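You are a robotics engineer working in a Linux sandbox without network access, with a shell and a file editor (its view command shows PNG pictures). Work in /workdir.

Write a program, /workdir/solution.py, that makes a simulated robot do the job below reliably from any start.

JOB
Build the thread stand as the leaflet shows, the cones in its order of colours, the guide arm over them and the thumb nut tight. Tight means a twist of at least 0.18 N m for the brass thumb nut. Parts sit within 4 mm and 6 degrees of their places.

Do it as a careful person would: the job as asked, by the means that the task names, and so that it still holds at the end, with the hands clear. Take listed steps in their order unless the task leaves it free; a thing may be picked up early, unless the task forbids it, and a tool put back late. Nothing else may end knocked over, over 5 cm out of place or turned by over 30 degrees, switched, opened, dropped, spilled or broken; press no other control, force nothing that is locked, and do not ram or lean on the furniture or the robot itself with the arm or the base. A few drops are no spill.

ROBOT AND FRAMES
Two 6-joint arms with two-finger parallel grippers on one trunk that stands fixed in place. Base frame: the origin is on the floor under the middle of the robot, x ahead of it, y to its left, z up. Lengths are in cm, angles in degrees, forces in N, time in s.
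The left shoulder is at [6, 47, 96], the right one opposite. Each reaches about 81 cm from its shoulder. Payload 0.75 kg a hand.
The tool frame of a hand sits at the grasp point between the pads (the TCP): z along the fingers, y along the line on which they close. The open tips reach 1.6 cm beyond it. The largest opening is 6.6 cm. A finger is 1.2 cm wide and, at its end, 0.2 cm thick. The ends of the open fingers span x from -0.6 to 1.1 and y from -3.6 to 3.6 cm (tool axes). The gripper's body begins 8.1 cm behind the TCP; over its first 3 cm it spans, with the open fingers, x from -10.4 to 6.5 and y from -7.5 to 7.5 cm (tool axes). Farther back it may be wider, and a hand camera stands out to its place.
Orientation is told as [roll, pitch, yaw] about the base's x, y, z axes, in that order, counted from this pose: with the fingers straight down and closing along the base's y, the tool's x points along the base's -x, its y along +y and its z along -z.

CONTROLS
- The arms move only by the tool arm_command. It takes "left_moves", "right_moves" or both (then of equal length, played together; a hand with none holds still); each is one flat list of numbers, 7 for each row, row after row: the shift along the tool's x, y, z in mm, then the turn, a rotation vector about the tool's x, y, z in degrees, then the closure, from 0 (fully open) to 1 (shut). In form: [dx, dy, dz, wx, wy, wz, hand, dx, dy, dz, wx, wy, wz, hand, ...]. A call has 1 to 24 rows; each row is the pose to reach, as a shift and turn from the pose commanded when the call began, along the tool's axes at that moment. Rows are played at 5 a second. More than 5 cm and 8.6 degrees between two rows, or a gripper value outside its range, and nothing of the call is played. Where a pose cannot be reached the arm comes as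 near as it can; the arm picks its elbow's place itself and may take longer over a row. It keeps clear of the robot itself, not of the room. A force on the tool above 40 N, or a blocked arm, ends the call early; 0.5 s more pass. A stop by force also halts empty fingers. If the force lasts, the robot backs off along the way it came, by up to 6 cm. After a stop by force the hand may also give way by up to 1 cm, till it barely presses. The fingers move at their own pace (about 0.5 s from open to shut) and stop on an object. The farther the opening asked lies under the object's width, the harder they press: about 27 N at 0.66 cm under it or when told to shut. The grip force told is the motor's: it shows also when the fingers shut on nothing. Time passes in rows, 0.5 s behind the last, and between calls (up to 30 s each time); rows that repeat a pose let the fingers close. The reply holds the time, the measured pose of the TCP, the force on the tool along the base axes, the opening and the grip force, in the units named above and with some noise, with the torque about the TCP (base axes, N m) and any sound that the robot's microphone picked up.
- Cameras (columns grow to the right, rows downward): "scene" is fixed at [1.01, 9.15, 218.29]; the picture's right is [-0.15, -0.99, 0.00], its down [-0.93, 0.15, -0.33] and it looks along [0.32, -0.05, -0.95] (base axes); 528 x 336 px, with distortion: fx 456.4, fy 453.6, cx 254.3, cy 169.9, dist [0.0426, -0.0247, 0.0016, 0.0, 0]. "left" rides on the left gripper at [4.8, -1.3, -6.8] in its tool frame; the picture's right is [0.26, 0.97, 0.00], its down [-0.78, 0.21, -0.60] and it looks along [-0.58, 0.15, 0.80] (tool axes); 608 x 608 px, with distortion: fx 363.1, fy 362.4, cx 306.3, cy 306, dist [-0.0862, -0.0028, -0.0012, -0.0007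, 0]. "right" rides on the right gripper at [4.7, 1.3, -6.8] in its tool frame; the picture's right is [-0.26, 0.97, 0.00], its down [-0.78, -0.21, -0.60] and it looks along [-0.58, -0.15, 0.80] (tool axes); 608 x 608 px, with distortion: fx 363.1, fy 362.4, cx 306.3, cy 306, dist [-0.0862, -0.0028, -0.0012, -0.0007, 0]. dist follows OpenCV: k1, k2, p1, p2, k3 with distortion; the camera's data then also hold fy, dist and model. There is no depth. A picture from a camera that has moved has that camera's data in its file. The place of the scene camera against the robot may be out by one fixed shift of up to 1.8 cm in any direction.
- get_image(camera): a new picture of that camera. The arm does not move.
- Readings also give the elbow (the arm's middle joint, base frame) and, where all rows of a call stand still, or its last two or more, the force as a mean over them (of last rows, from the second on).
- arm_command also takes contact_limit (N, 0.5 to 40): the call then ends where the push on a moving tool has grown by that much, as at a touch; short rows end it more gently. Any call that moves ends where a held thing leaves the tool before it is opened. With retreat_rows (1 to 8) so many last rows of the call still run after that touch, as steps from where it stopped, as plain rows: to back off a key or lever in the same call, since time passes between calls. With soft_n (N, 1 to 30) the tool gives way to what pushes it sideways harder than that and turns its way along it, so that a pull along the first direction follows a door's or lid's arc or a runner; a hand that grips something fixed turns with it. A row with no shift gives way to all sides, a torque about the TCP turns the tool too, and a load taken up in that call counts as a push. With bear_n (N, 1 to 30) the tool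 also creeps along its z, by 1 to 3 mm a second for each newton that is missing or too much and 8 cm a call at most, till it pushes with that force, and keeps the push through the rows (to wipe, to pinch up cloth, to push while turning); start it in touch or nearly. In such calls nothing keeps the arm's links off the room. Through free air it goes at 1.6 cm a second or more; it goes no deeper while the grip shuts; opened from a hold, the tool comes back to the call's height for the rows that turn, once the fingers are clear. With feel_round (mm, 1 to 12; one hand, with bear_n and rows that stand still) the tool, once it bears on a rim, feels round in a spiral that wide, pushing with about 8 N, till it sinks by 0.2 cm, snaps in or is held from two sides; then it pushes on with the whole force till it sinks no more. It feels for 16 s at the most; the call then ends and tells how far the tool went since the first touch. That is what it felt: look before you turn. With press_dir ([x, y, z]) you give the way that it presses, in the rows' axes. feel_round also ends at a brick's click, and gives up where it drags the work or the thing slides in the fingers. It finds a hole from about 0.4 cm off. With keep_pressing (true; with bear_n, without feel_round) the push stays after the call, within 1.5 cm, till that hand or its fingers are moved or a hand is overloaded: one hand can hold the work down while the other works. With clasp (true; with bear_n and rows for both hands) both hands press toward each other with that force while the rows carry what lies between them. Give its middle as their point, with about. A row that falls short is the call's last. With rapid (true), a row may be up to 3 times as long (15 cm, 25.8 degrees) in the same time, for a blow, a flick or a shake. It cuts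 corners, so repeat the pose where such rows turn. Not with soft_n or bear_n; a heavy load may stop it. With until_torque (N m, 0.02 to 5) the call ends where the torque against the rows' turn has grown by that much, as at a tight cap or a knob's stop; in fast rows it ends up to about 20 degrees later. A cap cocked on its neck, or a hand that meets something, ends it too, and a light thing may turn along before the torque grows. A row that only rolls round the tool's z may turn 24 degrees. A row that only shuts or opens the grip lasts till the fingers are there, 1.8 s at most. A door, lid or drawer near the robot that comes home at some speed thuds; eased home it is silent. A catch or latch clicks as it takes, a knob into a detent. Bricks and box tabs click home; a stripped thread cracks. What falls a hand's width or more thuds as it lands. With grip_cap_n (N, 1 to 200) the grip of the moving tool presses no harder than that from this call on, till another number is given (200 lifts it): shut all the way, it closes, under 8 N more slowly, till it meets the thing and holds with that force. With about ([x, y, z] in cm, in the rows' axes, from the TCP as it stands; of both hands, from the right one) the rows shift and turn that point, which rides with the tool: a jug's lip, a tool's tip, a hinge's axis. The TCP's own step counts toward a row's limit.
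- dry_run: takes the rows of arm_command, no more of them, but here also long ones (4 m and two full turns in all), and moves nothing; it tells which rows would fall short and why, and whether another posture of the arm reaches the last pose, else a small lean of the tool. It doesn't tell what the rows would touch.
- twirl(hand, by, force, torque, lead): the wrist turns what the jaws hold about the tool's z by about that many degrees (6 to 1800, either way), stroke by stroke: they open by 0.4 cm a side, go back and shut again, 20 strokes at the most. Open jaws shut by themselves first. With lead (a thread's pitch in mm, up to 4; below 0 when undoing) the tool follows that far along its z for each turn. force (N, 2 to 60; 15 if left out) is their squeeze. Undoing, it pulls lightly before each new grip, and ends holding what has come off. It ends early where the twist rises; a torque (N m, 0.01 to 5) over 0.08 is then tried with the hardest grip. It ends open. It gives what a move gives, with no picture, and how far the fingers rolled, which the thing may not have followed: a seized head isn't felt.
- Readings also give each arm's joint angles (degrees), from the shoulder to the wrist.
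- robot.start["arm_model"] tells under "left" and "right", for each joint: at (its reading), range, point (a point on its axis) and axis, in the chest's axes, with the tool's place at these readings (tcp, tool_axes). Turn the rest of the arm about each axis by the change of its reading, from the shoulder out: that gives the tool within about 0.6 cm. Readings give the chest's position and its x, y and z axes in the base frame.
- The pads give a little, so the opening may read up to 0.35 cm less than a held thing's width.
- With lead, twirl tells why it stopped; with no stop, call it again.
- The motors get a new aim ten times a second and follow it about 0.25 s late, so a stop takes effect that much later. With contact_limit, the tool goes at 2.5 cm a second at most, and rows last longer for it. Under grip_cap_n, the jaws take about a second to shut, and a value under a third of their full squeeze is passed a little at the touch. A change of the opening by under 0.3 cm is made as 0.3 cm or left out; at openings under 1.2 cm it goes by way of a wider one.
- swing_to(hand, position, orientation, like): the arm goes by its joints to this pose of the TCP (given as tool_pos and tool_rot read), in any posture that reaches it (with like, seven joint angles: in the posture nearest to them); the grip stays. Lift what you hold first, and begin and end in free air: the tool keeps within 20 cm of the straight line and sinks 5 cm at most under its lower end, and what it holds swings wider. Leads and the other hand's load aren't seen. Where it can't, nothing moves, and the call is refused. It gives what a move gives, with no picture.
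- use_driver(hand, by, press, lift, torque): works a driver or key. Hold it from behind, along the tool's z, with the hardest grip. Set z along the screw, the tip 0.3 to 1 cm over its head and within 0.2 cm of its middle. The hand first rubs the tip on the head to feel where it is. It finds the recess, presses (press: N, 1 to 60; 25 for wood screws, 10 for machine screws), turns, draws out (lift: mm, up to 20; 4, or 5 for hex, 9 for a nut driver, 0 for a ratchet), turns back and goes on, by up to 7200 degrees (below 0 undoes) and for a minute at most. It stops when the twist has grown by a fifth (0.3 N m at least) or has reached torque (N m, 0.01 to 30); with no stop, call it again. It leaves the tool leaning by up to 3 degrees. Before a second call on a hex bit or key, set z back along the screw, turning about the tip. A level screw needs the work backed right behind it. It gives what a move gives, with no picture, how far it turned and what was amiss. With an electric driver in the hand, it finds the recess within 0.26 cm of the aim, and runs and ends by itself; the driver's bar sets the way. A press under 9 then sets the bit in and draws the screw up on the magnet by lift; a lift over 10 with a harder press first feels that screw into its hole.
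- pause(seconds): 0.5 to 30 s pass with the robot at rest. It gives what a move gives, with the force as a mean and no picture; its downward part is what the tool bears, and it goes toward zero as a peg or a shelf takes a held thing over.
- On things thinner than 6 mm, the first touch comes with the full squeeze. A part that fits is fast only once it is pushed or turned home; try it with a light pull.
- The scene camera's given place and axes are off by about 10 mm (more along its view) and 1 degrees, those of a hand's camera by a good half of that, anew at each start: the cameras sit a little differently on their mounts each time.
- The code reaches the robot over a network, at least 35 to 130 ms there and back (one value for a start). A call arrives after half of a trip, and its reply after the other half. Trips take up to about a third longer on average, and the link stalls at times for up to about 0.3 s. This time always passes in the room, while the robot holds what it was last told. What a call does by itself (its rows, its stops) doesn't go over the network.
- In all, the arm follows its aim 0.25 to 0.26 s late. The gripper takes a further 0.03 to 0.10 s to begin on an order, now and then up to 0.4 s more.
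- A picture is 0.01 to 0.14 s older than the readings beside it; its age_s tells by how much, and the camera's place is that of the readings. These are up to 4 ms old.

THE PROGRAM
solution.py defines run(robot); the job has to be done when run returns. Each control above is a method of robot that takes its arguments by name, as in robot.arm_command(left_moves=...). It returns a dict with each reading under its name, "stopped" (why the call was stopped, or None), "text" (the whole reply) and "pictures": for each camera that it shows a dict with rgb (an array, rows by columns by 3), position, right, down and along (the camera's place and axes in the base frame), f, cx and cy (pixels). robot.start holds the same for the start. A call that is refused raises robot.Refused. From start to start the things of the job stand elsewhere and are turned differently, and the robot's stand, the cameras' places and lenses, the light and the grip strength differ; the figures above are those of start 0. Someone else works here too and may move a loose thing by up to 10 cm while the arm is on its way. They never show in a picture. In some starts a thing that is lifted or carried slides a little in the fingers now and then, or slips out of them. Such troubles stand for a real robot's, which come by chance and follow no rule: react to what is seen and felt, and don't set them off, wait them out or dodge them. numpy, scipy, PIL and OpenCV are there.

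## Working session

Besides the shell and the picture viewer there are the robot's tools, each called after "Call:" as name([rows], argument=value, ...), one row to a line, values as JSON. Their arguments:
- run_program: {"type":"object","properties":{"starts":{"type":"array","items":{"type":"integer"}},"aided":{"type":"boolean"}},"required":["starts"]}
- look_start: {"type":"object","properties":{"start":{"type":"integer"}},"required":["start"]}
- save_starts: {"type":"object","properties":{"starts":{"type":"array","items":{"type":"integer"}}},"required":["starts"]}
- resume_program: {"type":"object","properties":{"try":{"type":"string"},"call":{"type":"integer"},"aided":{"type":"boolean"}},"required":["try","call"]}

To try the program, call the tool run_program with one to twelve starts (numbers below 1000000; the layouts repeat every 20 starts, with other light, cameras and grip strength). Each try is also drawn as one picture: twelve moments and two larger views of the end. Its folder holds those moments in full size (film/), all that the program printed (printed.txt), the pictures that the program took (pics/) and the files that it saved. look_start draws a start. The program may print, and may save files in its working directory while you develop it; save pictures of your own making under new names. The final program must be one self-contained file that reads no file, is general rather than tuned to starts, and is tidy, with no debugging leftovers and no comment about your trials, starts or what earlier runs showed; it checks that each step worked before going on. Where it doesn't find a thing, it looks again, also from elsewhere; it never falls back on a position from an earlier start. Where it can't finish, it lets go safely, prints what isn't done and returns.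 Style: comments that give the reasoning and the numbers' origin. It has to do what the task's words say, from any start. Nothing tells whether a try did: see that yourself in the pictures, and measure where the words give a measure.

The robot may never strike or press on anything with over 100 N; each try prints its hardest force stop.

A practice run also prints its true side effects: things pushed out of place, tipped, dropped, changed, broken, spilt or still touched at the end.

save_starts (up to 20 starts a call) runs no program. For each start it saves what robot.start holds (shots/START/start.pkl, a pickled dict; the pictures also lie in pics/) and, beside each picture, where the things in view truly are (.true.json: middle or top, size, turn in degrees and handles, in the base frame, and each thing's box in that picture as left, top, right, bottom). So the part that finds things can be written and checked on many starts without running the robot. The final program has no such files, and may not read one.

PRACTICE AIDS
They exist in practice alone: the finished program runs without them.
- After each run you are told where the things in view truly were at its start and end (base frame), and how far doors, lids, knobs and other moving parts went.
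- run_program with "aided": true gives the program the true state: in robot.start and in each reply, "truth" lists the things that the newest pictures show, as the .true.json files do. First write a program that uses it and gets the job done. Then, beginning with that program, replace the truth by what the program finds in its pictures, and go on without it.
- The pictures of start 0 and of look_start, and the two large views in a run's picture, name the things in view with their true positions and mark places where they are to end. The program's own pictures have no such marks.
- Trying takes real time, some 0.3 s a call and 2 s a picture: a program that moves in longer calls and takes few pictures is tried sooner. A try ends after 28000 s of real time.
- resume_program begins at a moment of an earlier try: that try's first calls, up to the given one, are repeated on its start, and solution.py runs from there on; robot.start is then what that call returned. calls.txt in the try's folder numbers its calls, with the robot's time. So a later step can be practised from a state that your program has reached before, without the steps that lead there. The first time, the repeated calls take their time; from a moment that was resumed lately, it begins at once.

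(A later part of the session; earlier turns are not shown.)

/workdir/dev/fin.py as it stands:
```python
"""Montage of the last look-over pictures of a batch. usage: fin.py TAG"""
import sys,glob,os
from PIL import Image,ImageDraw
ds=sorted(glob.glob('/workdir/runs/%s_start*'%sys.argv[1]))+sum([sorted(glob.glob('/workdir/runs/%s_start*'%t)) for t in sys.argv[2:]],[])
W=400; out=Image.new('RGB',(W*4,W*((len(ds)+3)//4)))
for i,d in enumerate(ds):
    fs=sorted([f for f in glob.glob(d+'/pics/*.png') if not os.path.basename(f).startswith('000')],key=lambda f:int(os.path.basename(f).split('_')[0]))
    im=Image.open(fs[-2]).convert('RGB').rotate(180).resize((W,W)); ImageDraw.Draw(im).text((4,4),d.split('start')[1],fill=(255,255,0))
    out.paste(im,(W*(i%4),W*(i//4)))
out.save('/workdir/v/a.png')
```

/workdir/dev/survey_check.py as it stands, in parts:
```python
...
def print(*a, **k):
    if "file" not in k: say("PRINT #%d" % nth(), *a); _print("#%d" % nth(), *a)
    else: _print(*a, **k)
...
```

Call:
run_program(starts=[231,232,233,234,235,236,237,238,239,240])

```text
start 231: the program ran to its end; ended at 1232 s after 850 calls; force stops 0; side effects: none; picture: runs/046_start231/film.png
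truly, at the start (base frame, cm): spindle middle [50.0, -25.0, 79.3], turned -90.0 degrees; cone dish middle [31.2, 14.5, 74.8], turned -107.0 degrees; tapered sleeve middle [33.1, 29.8, 75.6], turned 13.0 degrees; overlock cone middle [44.2, 23.6, 79.0], turned 5.0 degrees; spindle middle [50.0, -29.5, 79.3], turned -90.0 degrees; cone dish middle [42.4, 15.1, 74.8], turned 87.0 degrees; tapered sleeve middle [34.7, -6.6, 75.6], turned -177.0 degrees; overlock cone middle [61.7, 25.6, 79.0], turned 166.0 degrees; spindle middle [50.0, -34.0, 79.3], turned -90.0 degrees; cone dish middle [32.5, 1.8, 74.8], turned -34.0 degrees; tapered sleeve middle [29.0, -20.1, 75.6], turned 19.0 degrees; overlock cone middle [35.3, 23.3, 79.0], turned -83.0 degrees; square mast middle [50.0, -39.5, 85.6], turned -90.0 degrees; thread guide arm middle [40.2, -30.3, 74.9], turned 101.0 degrees; brass thumb nut middle [30.9, -30.2, 74.7], turned 107.0 degrees; thread stand leaflet middle [64.2, -2.5, 87.3], turned -89.0 degrees
truly, at the end (base frame, cm): cone dish middle [44.5, 4.5, 78.0], turned -102.0 degrees; overlock cone middle [44.5, 4.5, 82.5], turned -12.0 degrees; cone dish middle [44.6, -5.0, 78.0], turned 1.0 degrees; overlock cone middle [44.5, -5.1, 82.5], turned 133.0 degrees; cone dish middle [44.5, -14.5, 78.0], turned -55.0 degrees; overlock cone middle [44.5, -14.5, 82.5], turned -77.0 degrees; square mast middle [50.4, -5.0, 86.0], turned -90.0 degrees; thread guide arm middle [47.5, -4.9, 94.9], turned -92.0 degrees; brass thumb nut middle [50.3, -5.0, 96.5], turned 59.0 degrees
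the thumb nut holds a twist of 0.34 N m
the thread stand is built

start 232: the program ran to its end; ended at 1287 s after 898 calls; force stops 0; side effects: none; picture: runs/046_start232/film.png
truly, at the start (base frame, cm): spindle middle [55.0, -20.0, 79.3], turned -90.0 degrees; cone dish middle [37.3, 20.0, 74.8], turned 33.0 degrees; tapered sleeve middle [41.0, -10.6, 75.6], turned -104.0 degrees; overlock cone middle [58.7, 30.8, 79.0], turned -77.0 degrees; spindle middle [55.0, -24.5, 79.3], turned -90.0 degrees; cone dish middle [46.2, 20.8, 74.8], turned -93.0 degrees; tapered sleeve middle [32.7, -1.8, 75.6], turned -14.0 degrees; overlock cone middle [39.9, 8.9, 79.0], turned -177.0 degrees; spindle middle [55.0, -29.0, 79.3], turned -90.0 degrees; cone dish middle [55.4, 22.7, 74.8], turned -96.0 degrees; tapered sleeve middle [63.5, -23.1, 75.6], turned -122.0 degrees; overlock cone middle [35.8, 30.1, 79.0], turned -96.0 degrees; square mast middle [55.0, -34.5, 85.6], turned -90.0 degrees; thread guide arm middle [37.3, -25.8, 74.9], turned -100.0 degrees; brass thumb nut middle [42.1, -1.8, 74.7], turned -6.0 degrees
truly, at the end (base frame, cm): cone dish middle [49.5, 9.5, 78.0], turned 29.0 degrees; overlock cone middle [49.5, 9.7, 82.5], turned -103.0 degrees; cone dish middle [49.5, -0.1, 78.0], turned -111.0 degrees; overlock cone middle [49.5, -0.1, 82.5], turned -175.0 degrees; cone dish middle [49.6, -9.5, 78.0], turned -98.0 degrees; overlock cone middle [49.6, -9.6, 82.5], turned -94.0 degrees; square mast middle [55.4, 0.0, 86.0], turned -91.0 degrees; thread guide arm middle [52.6, 0.1, 94.9], turned -92.0 degrees; brass thumb nut middle [55.4, 0.0, 96.5], turned -78.0 degrees
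the thumb nut holds a twist of 0.31 N m
the thread stand is built

start 233: the program ran to its end; ended at 1261 s after 866 calls; force stops 0; side effects: none; picture: runs/046_start233/film.png
truly, at the start (base frame, cm): spindle middle [50.0, -20.0, 79.3], turned -90.0 degrees; cone dish middle [32.3, 18.9, 74.8], turned -110.0 degrees; tapered sleeve middle [33.2, -10.7, 75.6], turned -5.0 degrees; overlock cone middle [45.8, 29.9, 79.0], turned -46.0 degrees; spindle middle [50.0, -24.5, 79.3], turned -90.0 degrees; cone dish middle [42.4, 19.2, 74.8], turned -98.0 degrees; tapered sleeve middle [51.2, -15.7, 75.6], turned -65.0 degrees; overlock cone middle [55.1, 30.9, 79.0], turned -98.0 degrees; spindle middle [50.0, -29.0, 79.3], turned -90.0 degrees; cone dish middle [50.7, 18.9, 74.8], turned -87.0 degrees; tapered sleeve middle [56.6, -23.9, 75.6], turned -29.0 degrees; overlock cone middle [32.6, 29.3, 79.0], turned 144.0 degrees; square mast middle [50.0, -34.5, 85.6], turned -90.0 degrees; thread guide arm middle [34.6, -27.4, 74.9], turned 72.0 degrees; brass thumb nut middle [31.4, -1.7, 74.7], turned 148.0 degrees; thread stand leaflet middle [64.7, 4.0, 87.3], turned -90.0 degrees
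truly, at the end (base frame, cm): cone dish middle [44.5, -9.5, 78.0], turned -127.0 degrees; overlock cone middle [44.6, 9.6, 82.5], turned -66.0 degrees; cone dish middle [44.5, 9.5, 78.0], turned -108.0 degrees; overlock cone middle [44.6, 0.1, 82.5], turned -130.0 degrees; cone dish middle [44.6, 0.0, 78.0], turned -105.0 degrees; overlock cone middle [44.7, -9.6, 82.5], turned 147.0 degrees; square mast middle [50.4, 0.0, 86.0], turned 0.0 degrees; thread guide arm middle [47.5, 0.0, 94.9], turned -91.0 degrees; brass thumb nut middle [50.3, 0.0, 96.5], turned 126.0 degrees
the dish isn't where it was
the thumb nut holds a twist of 0.41 N m
the thread stand is built

start 234: the program ran to its end; ended at 1305 s after 871 calls; force stops 0; side effects: none; picture: runs/046_start234/film.png
truly, at the start (base frame, cm): spindle middle [50.0, -15.0, 79.3], turned -90.0 degrees; cone dish middle [29.4, 16.6, 74.8], turned 91.0 degrees; tapered sleeve middle [31.4, 7.7, 75.6], turned 132.0 degrees; overlock cone middle [37.7, 17.0, 79.0], turned 99.0 degrees; spindle middle [50.0, -19.5, 79.3], turned -90.0 degrees; cone dish middle [41.6, 27.0, 74.8], turned -93.0 degrees; tapered sleeve middle [32.7, -0.3, 75.6], turned -67.0 degrees; overlock cone middle [45.8, 35.5, 79.0], turned -102.0 degrees; spindle middle [50.0, -24.0, 79.3], turned -90.0 degrees; cone dish middle [49.8, 26.2, 74.8], turned -94.0 degrees; tapered sleeve middle [29.1, 23.3, 75.6], turned -108.0 degrees; overlock cone middle [34.2, 30.3, 79.0], turned 0.0 degrees; square mast middle [50.0, -29.5, 85.6], turned -90.0 degrees; thread guide arm middle [35.6, -33.6, 74.9], turned 64.0 degrees; brass thumb nut middle [33.2, -5.7, 74.7], turned -2.0 degrees; thread stand leaflet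 middle [64.7, 9.0, 87.3], turned -90.0 degrees
truly, at the end (base frame, cm): cone dish middle [44.5, -4.5, 78.0], turned 54.0 degrees; overlock cone middle [44.6, 14.5, 82.5], turned 104.0 degrees; cone dish middle [44.5, 14.5, 78.0], turned -167.0 degrees; overlock cone middle [44.6, 5.0, 82.5], turned -133.0 degrees; cone dish middle [44.5, 5.0, 78.0], turned -117.0 degrees; overlock cone middle [44.6, -4.6, 82.5], turned -48.0 degrees; square mast middle [50.4, 5.0, 86.0], turned -1.0 degrees; thread guide arm middle [47.7, 5.1, 94.9], turned -92.0 degrees; brass thumb nut middle [50.4, 5.0, 96.5], turned -7.0 degrees
the thumb nut holds a twist of 0.38 N m
the thread stand is built

start 235: the program ran to its end; ended at 1080 s after 718 calls; force stops 0; side effects: none; picture: runs/046_start235/film.png
truly, at the start (base frame, cm): spindle middle [55.0, -30.0, 79.3], turned -90.0 degrees; cone dish middle [35.1, 11.4, 74.8], turned -86.0 degrees; tapered sleeve middle [47.3, 20.2, 75.6], turned 80.0 degrees; overlock cone middle [68.7, 25.0, 79.0], turned 49.0 degrees; spindle middle [55.0, -34.5, 79.3], turned -90.0 degrees; cone dish middle [47.4, 12.6, 74.8], turned -103.0 degrees; tapered sleeve middle [39.9, 0.0, 75.6], turned -153.0 degrees; overlock cone middle [59.6, 21.9, 79.0], turned -87.0 degrees; spindle middle [55.0, -39.0, 79.3], turned -90.0 degrees; cone dish middle [55.6, 14.2, 74.8], turned -92.0 degrees; tapered sleeve middle [38.8, -14.4, 75.6], turned 178.0 degrees; overlock cone middle [37.1, 20.2, 79.0], turned -153.0 degrees; square mast middle [55.0, -44.5, 85.6], turned -90.0 degrees; thread guide arm middle [45.5, -40.4, 74.9], turned -85.0 degrees; brass thumb nut middle [35.6, -29.5, 74.7], turned 99.0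 degrees; thread stand leaflet middle [69.7, -6.0, 87.3], turned -90.0 degrees
truly, at the end (base frame, cm): cone dish middle [49.6, -19.4, 78.0], turned -121.0 degrees; overlock cone middle [49.6, -0.5, 82.5], turned 21.0 degrees; cone dish middle [49.5, -10.0, 78.0], turned -167.0 degrees; overlock cone middle [49.5, -10.0, 82.5], turned -90.0 degrees; cone dish middle [49.6, -0.5, 78.0], turned -131.0 degrees; overlock cone middle [49.6, -19.4, 82.5], turned -159.0 degrees; square mast middle [58.9, -7.6, 74.6], turned 95.0 degrees; thread guide arm middle [45.5, -40.4, 74.9], turned -85.0 degrees; brass thumb nut middle [35.6, -29.5, 74.7], turned 99.0 degrees
truly, parts that move: light switch rocker turns from -7 (shut) to 7 (open) degrees: 7 at the start, 7 to 7 on the way, 7 at the end
the mast slipped out of the right hand
the mast isn't on its seat
no mast is to be found for the open seats
no mast is to be found for the open seats
the mast isn't where it was
no mast is to be found for the open seats
no mast is to be found for the open seats
giving up: too many tries have failed
not done: mast: 0 of 1 in place; guide arm: 0 of 1 in place; thumb nut: 0 of 1 in place; the thumb nut isn't tight

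start 236: the program ran to its end; ended at 1270 s after 849 calls; force stops 0; side effects: none; picture: runs/046_start236/film.png
truly, at the start (base frame, cm): spindle middle [50.0, -15.0, 79.3], turned -90.0 degrees; cone dish middle [30.9, 28.1, 74.8], turned -106.0 degrees; tapered sleeve middle [30.1, 13.7, 75.6], turned -57.0 degrees; overlock cone middle [44.8, 35.9, 79.0], turned -150.0 degrees; spindle middle [50.0, -19.5, 79.3], turned -90.0 degrees; cone dish middle [40.8, 23.4, 74.8], turned -117.0 degrees; tapered sleeve middle [35.2, -11.0, 75.6], turned 148.0 degrees; overlock cone middle [63.1, 35.5, 79.0], turned -78.0 degrees; spindle middle [50.0, -24.0, 79.3], turned -90.0 degrees; cone dish middle [50.4, 26.7, 74.8], turned -87.0 degrees; tapered sleeve middle [38.0, 3.6, 75.6], turned -26.0 degrees; overlock cone middle [35.6, 39.2, 79.0], turned 152.0 degrees; square mast middle [50.0, -29.5, 85.6], turned -90.0 degrees; thread guide arm middle [37.9, -28.8, 74.9], turned 100.0 degrees; brass thumb nut middle [33.5, -3.2, 74.7], turned -99.0 degrees; thread stand leaflet middle [64.7, 9.0, 87.3], turned -90.0 degrees
truly, at the end (base frame, cm): cone dish middle [44.5, 14.5, 78.0], turned -109.0 degrees; overlock cone middle [44.5, 14.4, 82.5], turned 174.0 degrees; cone dish middle [44.5, -4.5, 78.0], turned -163.0 degrees; overlock cone middle [44.3, 4.9, 82.5], turned -101.0 degrees; cone dish middle [44.5, 5.0, 78.0], turned -121.0 degrees; overlock cone middle [44.5, -4.5, 82.5], turned 77.0 degrees; square mast middle [50.4, 5.0, 86.0], turned -1.0 degrees; thread guide arm middle [47.6, 5.1, 94.9], turned -91.0 degrees; brass thumb nut middle [50.3, 5.0, 96.5], turned -113.0 degrees
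truly, parts that move: light switch rocker turns from -7 (shut) to 7 (open) degrees: 7 at the start, 7 to 7 on the way, 7 at the end
the cone isn't where it was
the thumb nut holds a twist of 0.44 N m
the thread stand is built

start 237: the program ran to its end; ended at 1238 s after 835 calls; force stops 0; side effects: none; picture: runs/046_start237/film.png
truly, at the start (base frame, cm): spindle middle [50.0, -20.0, 79.3], turned -90.0 degrees; cone dish middle [32.8, 25.1, 74.8], turned -97.0 degrees; tapered sleeve middle [34.6, -14.3, 75.6], turned -94.0 degrees; overlock cone middle [37.4, 12.3, 79.0], turned -94.0 degrees; spindle middle [50.0, -24.5, 79.3], turned -90.0 degrees; cone dish middle [42.2, 30.0, 74.8], turned 177.0 degrees; tapered sleeve middle [31.4, 2.8, 75.6], turned -52.0 degrees; overlock cone middle [66.5, 31.0, 79.0], turned -145.0 degrees; spindle middle [50.0, -29.0, 79.3], turned -90.0 degrees; cone dish middle [52.9, 30.9, 74.8], turned 93.0 degrees; tapered sleeve middle [30.2, 9.9, 75.6], turned -34.0 degrees; overlock cone middle [48.3, 20.7, 79.0], turned 111.0 degrees; square mast middle [50.0, -34.5, 85.6], turned -90.0 degrees; thread guide arm middle [36.6, -25.5, 74.9], turned 179.0 degrees; brass thumb nut middle [33.2, -8.5, 74.7], turned -24.0 degrees; thread stand leaflet middle [64.4, 2.3, 87.3], turned -92.0 degrees
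truly, at the end (base frame, cm): cone dish middle [44.5, 9.5, 78.0], turned -102.0 degrees; overlock cone middle [44.5, 9.6, 82.5], turned -90.0 degrees; cone dish middle [44.6, 0.0, 78.0], turned 152.0 degrees; overlock cone middle [44.5, 0.1, 82.5], turned -169.0 degrees; cone dish middle [44.6, -9.5, 78.0], turned 94.0 degrees; overlock cone middle [44.6, -9.5, 82.5], turned 124.0 degrees; square mast middle [50.4, 0.0, 86.0], turned -1.0 degrees; thread guide arm middle [47.6, 0.1, 94.9], turned -92.0 degrees; brass thumb nut middle [50.3, 0.0, 96.5], turned -30.0 degrees
truly, parts that move: light switch rocker turns from -7 (shut) to 7 (open) degrees: 7 at the start, 7 to 7 on the way, 7 at the end
the thumb nut holds a twist of 0.33 N m
the thread stand is built

start 238: the program ran to its end; ended at 1332 s after 880 calls; force stops 0; side effects: none; picture: runs/046_start238/film.png
truly, at the start (base frame, cm): spindle middle [50.0, -20.0, 79.3], turned -90.0 degrees; cone dish middle [28.6, 18.6, 74.8], turned 35.0 degrees; tapered sleeve middle [30.9, 10.2, 75.6], turned 146.0 degrees; overlock cone middle [39.9, 35.0, 79.0], turned 114.0 degrees; spindle middle [50.0, -24.5, 79.3], turned -90.0 degrees; cone dish middle [37.9, 19.0, 74.8], turned 8.0 degrees; tapered sleeve middle [32.2, 3.0, 75.6], turned -148.0 degrees; overlock cone middle [48.3, 30.7, 79.0], turned -81.0 degrees; spindle middle [50.0, -29.0, 79.3], turned -90.0 degrees; cone dish middle [49.5, 18.7, 74.8], turned -90.0 degrees; tapered sleeve middle [57.7, -27.2, 75.6], turned -173.0 degrees; overlock cone middle [30.9, 29.9, 79.0], turned -157.0 degrees; square mast middle [50.0, -34.5, 85.6], turned -90.0 degrees; thread guide arm middle [37.5, -34.5, 74.9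], turned 53.0 degrees; brass thumb nut middle [35.0, -4.2, 74.7], turned -124.0 degrees; thread stand leaflet middle [64.7, 4.0, 87.3], turned -90.0 degrees
truly, at the end (base frame, cm): cone dish middle [44.5, -9.5, 78.0], turned 11.0 degrees; overlock cone middle [44.4, 9.3, 82.5], turned 90.0 degrees; cone dish middle [44.5, -0.1, 78.0], turned -2.0 degrees; overlock cone middle [44.4, 0.0, 82.5], turned -110.0 degrees; cone dish middle [44.5, 9.5, 78.0], turned -103.0 degrees; overlock cone middle [44.6, -9.7, 82.5], turned 157.0 degrees; square mast middle [50.5, 0.0, 86.0], turned -1.0 degrees; thread guide arm middle [47.7, 0.1, 94.9], turned -92.0 degrees; brass thumb nut middle [50.4, 0.0, 96.5], turned -135.0 degrees
the dish isn't where it was
the thumb nut holds a twist of 0.33 N m
the thread stand is built

start 239: the program ran to its end; ended at 1296 s after 889 calls; force stops 0; side effects: none; picture: runs/046_start239/film.png
truly, at the start (base frame, cm): spindle middle [55.0, -15.0, 79.3], turned -90.0 degrees; cone dish middle [39.5, 8.1, 74.8], turned -24.0 degrees; tapered sleeve middle [33.6, 22.2, 75.6], turned -118.0 degrees; overlock cone middle [49.5, 36.0, 79.0], turned 76.0 degrees; spindle middle [55.0, -19.5, 79.3], turned -90.0 degrees; cone dish middle [43.4, 26.1, 74.8], turned 159.0 degrees; tapered sleeve middle [38.7, -4.4, 75.6], turned -86.0 degrees; overlock cone middle [59.5, 35.6, 79.0], turned -104.0 degrees; spindle middle [55.0, -24.0, 79.3], turned -90.0 degrees; cone dish middle [53.2, 27.1, 74.8], turned -103.0 degrees; tapered sleeve middle [34.3, -14.9, 75.6], turned 170.0 degrees; overlock cone middle [36.3, 37.2, 79.0], turned 173.0 degrees; square mast middle [55.0, -29.5, 85.6], turned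 -90.0 degrees; thread guide arm middle [45.0, -27.5, 74.9], turned -85.0 degrees; brass thumb nut middle [36.4, -21.4, 74.7], turned 123.0 degrees; thread stand leaflet middle [69.7, 9.0, 87.3], turned -90.0 degrees
truly, at the end (base frame, cm): cone dish middle [49.6, -4.5, 78.0], turned -38.0 degrees; overlock cone middle [49.3, 14.5, 82.5], turned 58.0 degrees; cone dish middle [49.5, 5.0, 78.0], turned 145.0 degrees; overlock cone middle [49.6, 4.9, 82.5], turned -136.0 degrees; cone dish middle [49.5, 14.5, 78.0], turned -124.0 degrees; overlock cone middle [49.7, -4.4, 82.5], turned 119.0 degrees; square mast middle [55.4, 5.0, 86.0], turned -91.0 degrees; thread guide arm middle [52.7, 5.1, 94.9], turned -92.0 degrees; brass thumb nut middle [55.4, 5.0, 96.5], turned 101.0 degrees
the thumb nut holds a twist of 0.38 N m
the thread stand is built

start 240: the program ran to its end; ended at 1400 s after 907 calls; force stops 0; side effects: none; picture: runs/046_start240/film.png
truly, at the start (base frame, cm): spindle middle [60.0, -20.0, 79.3], turned -90.0 degrees; cone dish middle [42.0, 20.7, 74.8], turned -111.0 degrees; tapered sleeve middle [40.0, 11.0, 75.6], turned 34.0 degrees; overlock cone middle [53.8, 30.5, 79.0], turned 179.0 degrees; spindle middle [60.0, -24.5, 79.3], turned -90.0 degrees; cone dish middle [52.2, 22.1, 74.8], turned 146.0 degrees; tapered sleeve middle [39.1, -9.7, 75.6], turned 115.0 degrees; overlock cone middle [69.3, 30.7, 79.0], turned 25.0 degrees; spindle middle [60.0, -29.0, 79.3], turned -90.0 degrees; cone dish middle [60.9, 20.5, 74.8], turned -90.0 degrees; tapered sleeve middle [45.4, 0.5, 75.6], turned 5.0 degrees; overlock cone middle [46.1, 32.0, 79.0], turned -91.0 degrees; square mast middle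 [60.0, -34.5, 85.6], turned -90.0 degrees; thread guide arm middle [45.7, -25.4, 74.9], turned -53.0 degrees; brass thumb nut middle [46.0, -9.4, 74.7], turned 38.0 degrees; thread stand leaflet middle [74.7, 4.0, 87.3], turned -90.0 degrees
truly, at the end (base frame, cm): cone dish middle [54.5, 9.5, 78.0], turned -109.0 degrees; overlock cone middle [54.5, 9.3, 82.5], turned 161.0 degrees; cone dish middle [54.5, -9.6, 78.0], turned 42.0 degrees; overlock cone middle [54.5, 0.0, 82.5], turned -4.0 degrees; cone dish middle [54.6, -0.1, 78.0], turned -158.0 degrees; overlock cone middle [54.5, -9.6, 82.5], turned -119.0 degrees; square mast middle [60.5, 0.0, 86.0], turned -91.0 degrees; thread guide arm middle [57.7, 0.1, 94.9], turned -92.0 degrees; brass thumb nut middle [60.5, 0.0, 96.5], turned -3.0 degrees
the thumb nut holds a twist of 0.32 N m
the thread stand is built
```

```bash
cd /workdir; cmp solution.py runs/046_start231/solution.py && echo "same file as was run"; python dev/fin.py 046
```

```text
same file as was run
```

View /workdir/v/a.png

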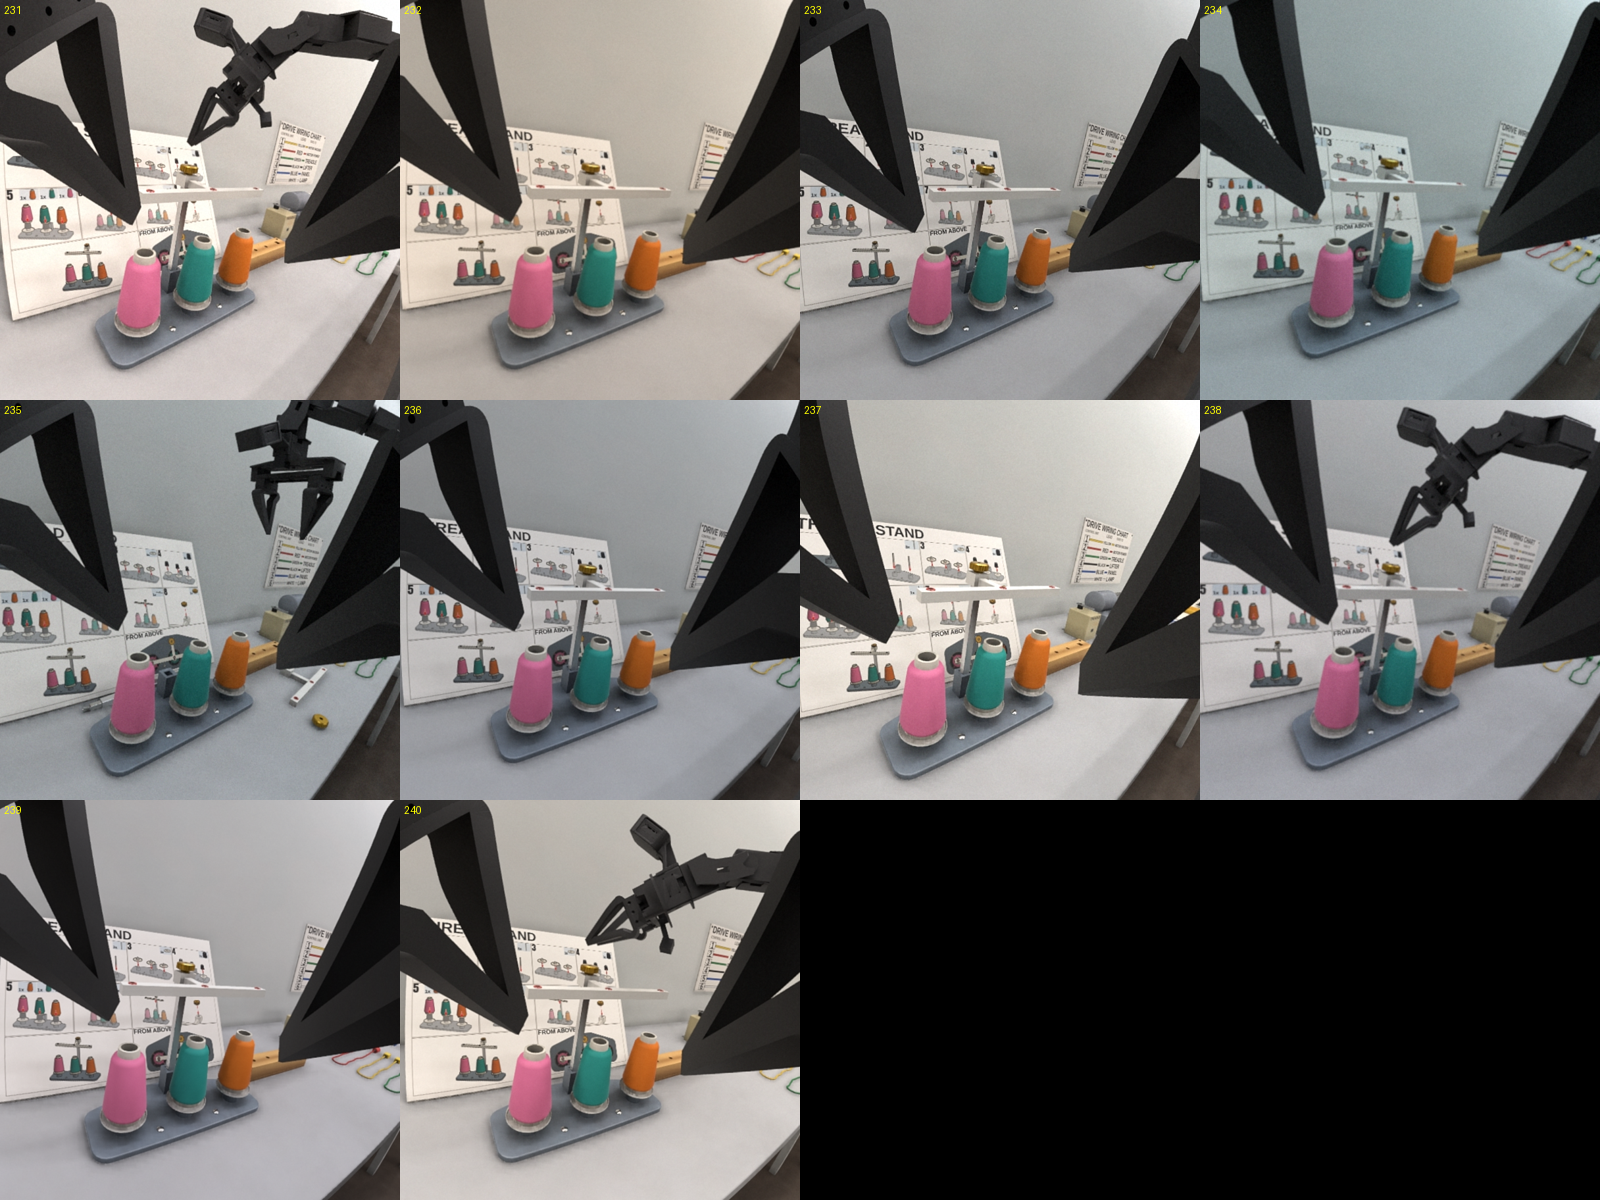

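View /workdir/runs/046_start235/film.png

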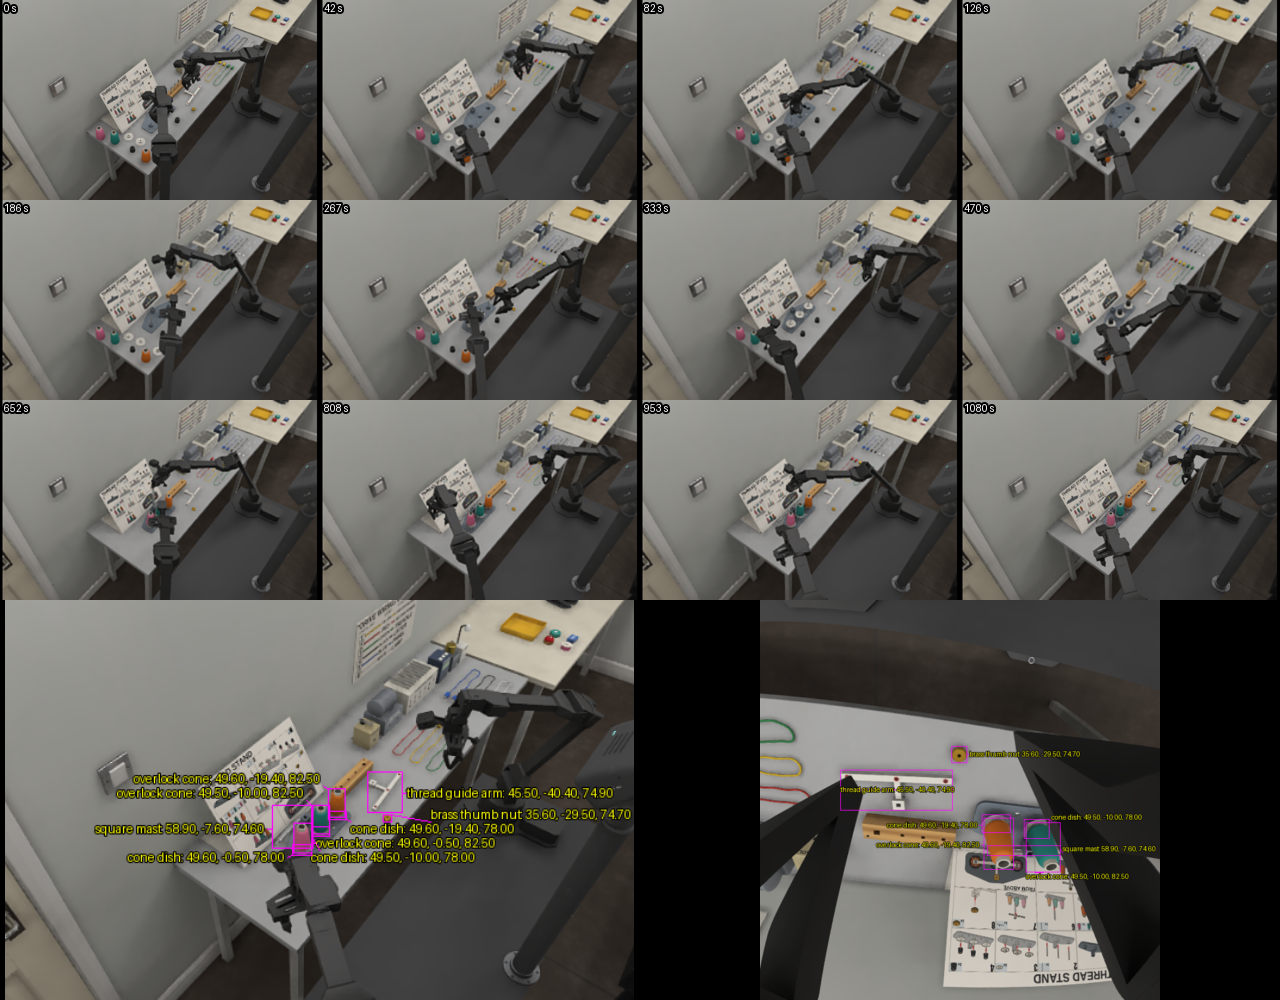

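```bash
cd /workdir; cmp solution.py runs/046_start235/solution.py && echo "same file as was run"; cat runs/046_start235/printed.txt | head -3
```

```text
same file as was run
the mast slipped out of the right hand
the mast isn't on its seat
no mast is to be found for the open seats
```

```bash
cd /workdir; cmp solution.py runs/046_start240/solution.py && echo "identical to the file of the last ten tries"; grep -n "^import\|^from" solution.py; echo "file access / aids / leftovers:"; grep -nE "\bopen\(|pickle|imwrite|imread|np\.(load|save)|truth|TODO|dbg|debug|time\.sleep" solution.py; echo "comments about tries:"; grep -niE "(#|\"\"\").*\b(trial|trials|start [0-9]+|earlier run|practice|last run)\b" solution.py; echo "long lines: $(awk 'length>120' solution.py | wc -l)"; grep -c "print(" solution.py
```

```text
identical to the file of the last ten tries
12:import itertools
13:import math
15:import cv2
16:import numpy as np
17:from scipy.spatial.transform import Rotation
file access / aids / leftovers:
comments about tries:
1491:        """The fingers take 0.5 s for their whole way and may start 0.5 s late: three rows and the call's tail."""
long lines: 0
11
```

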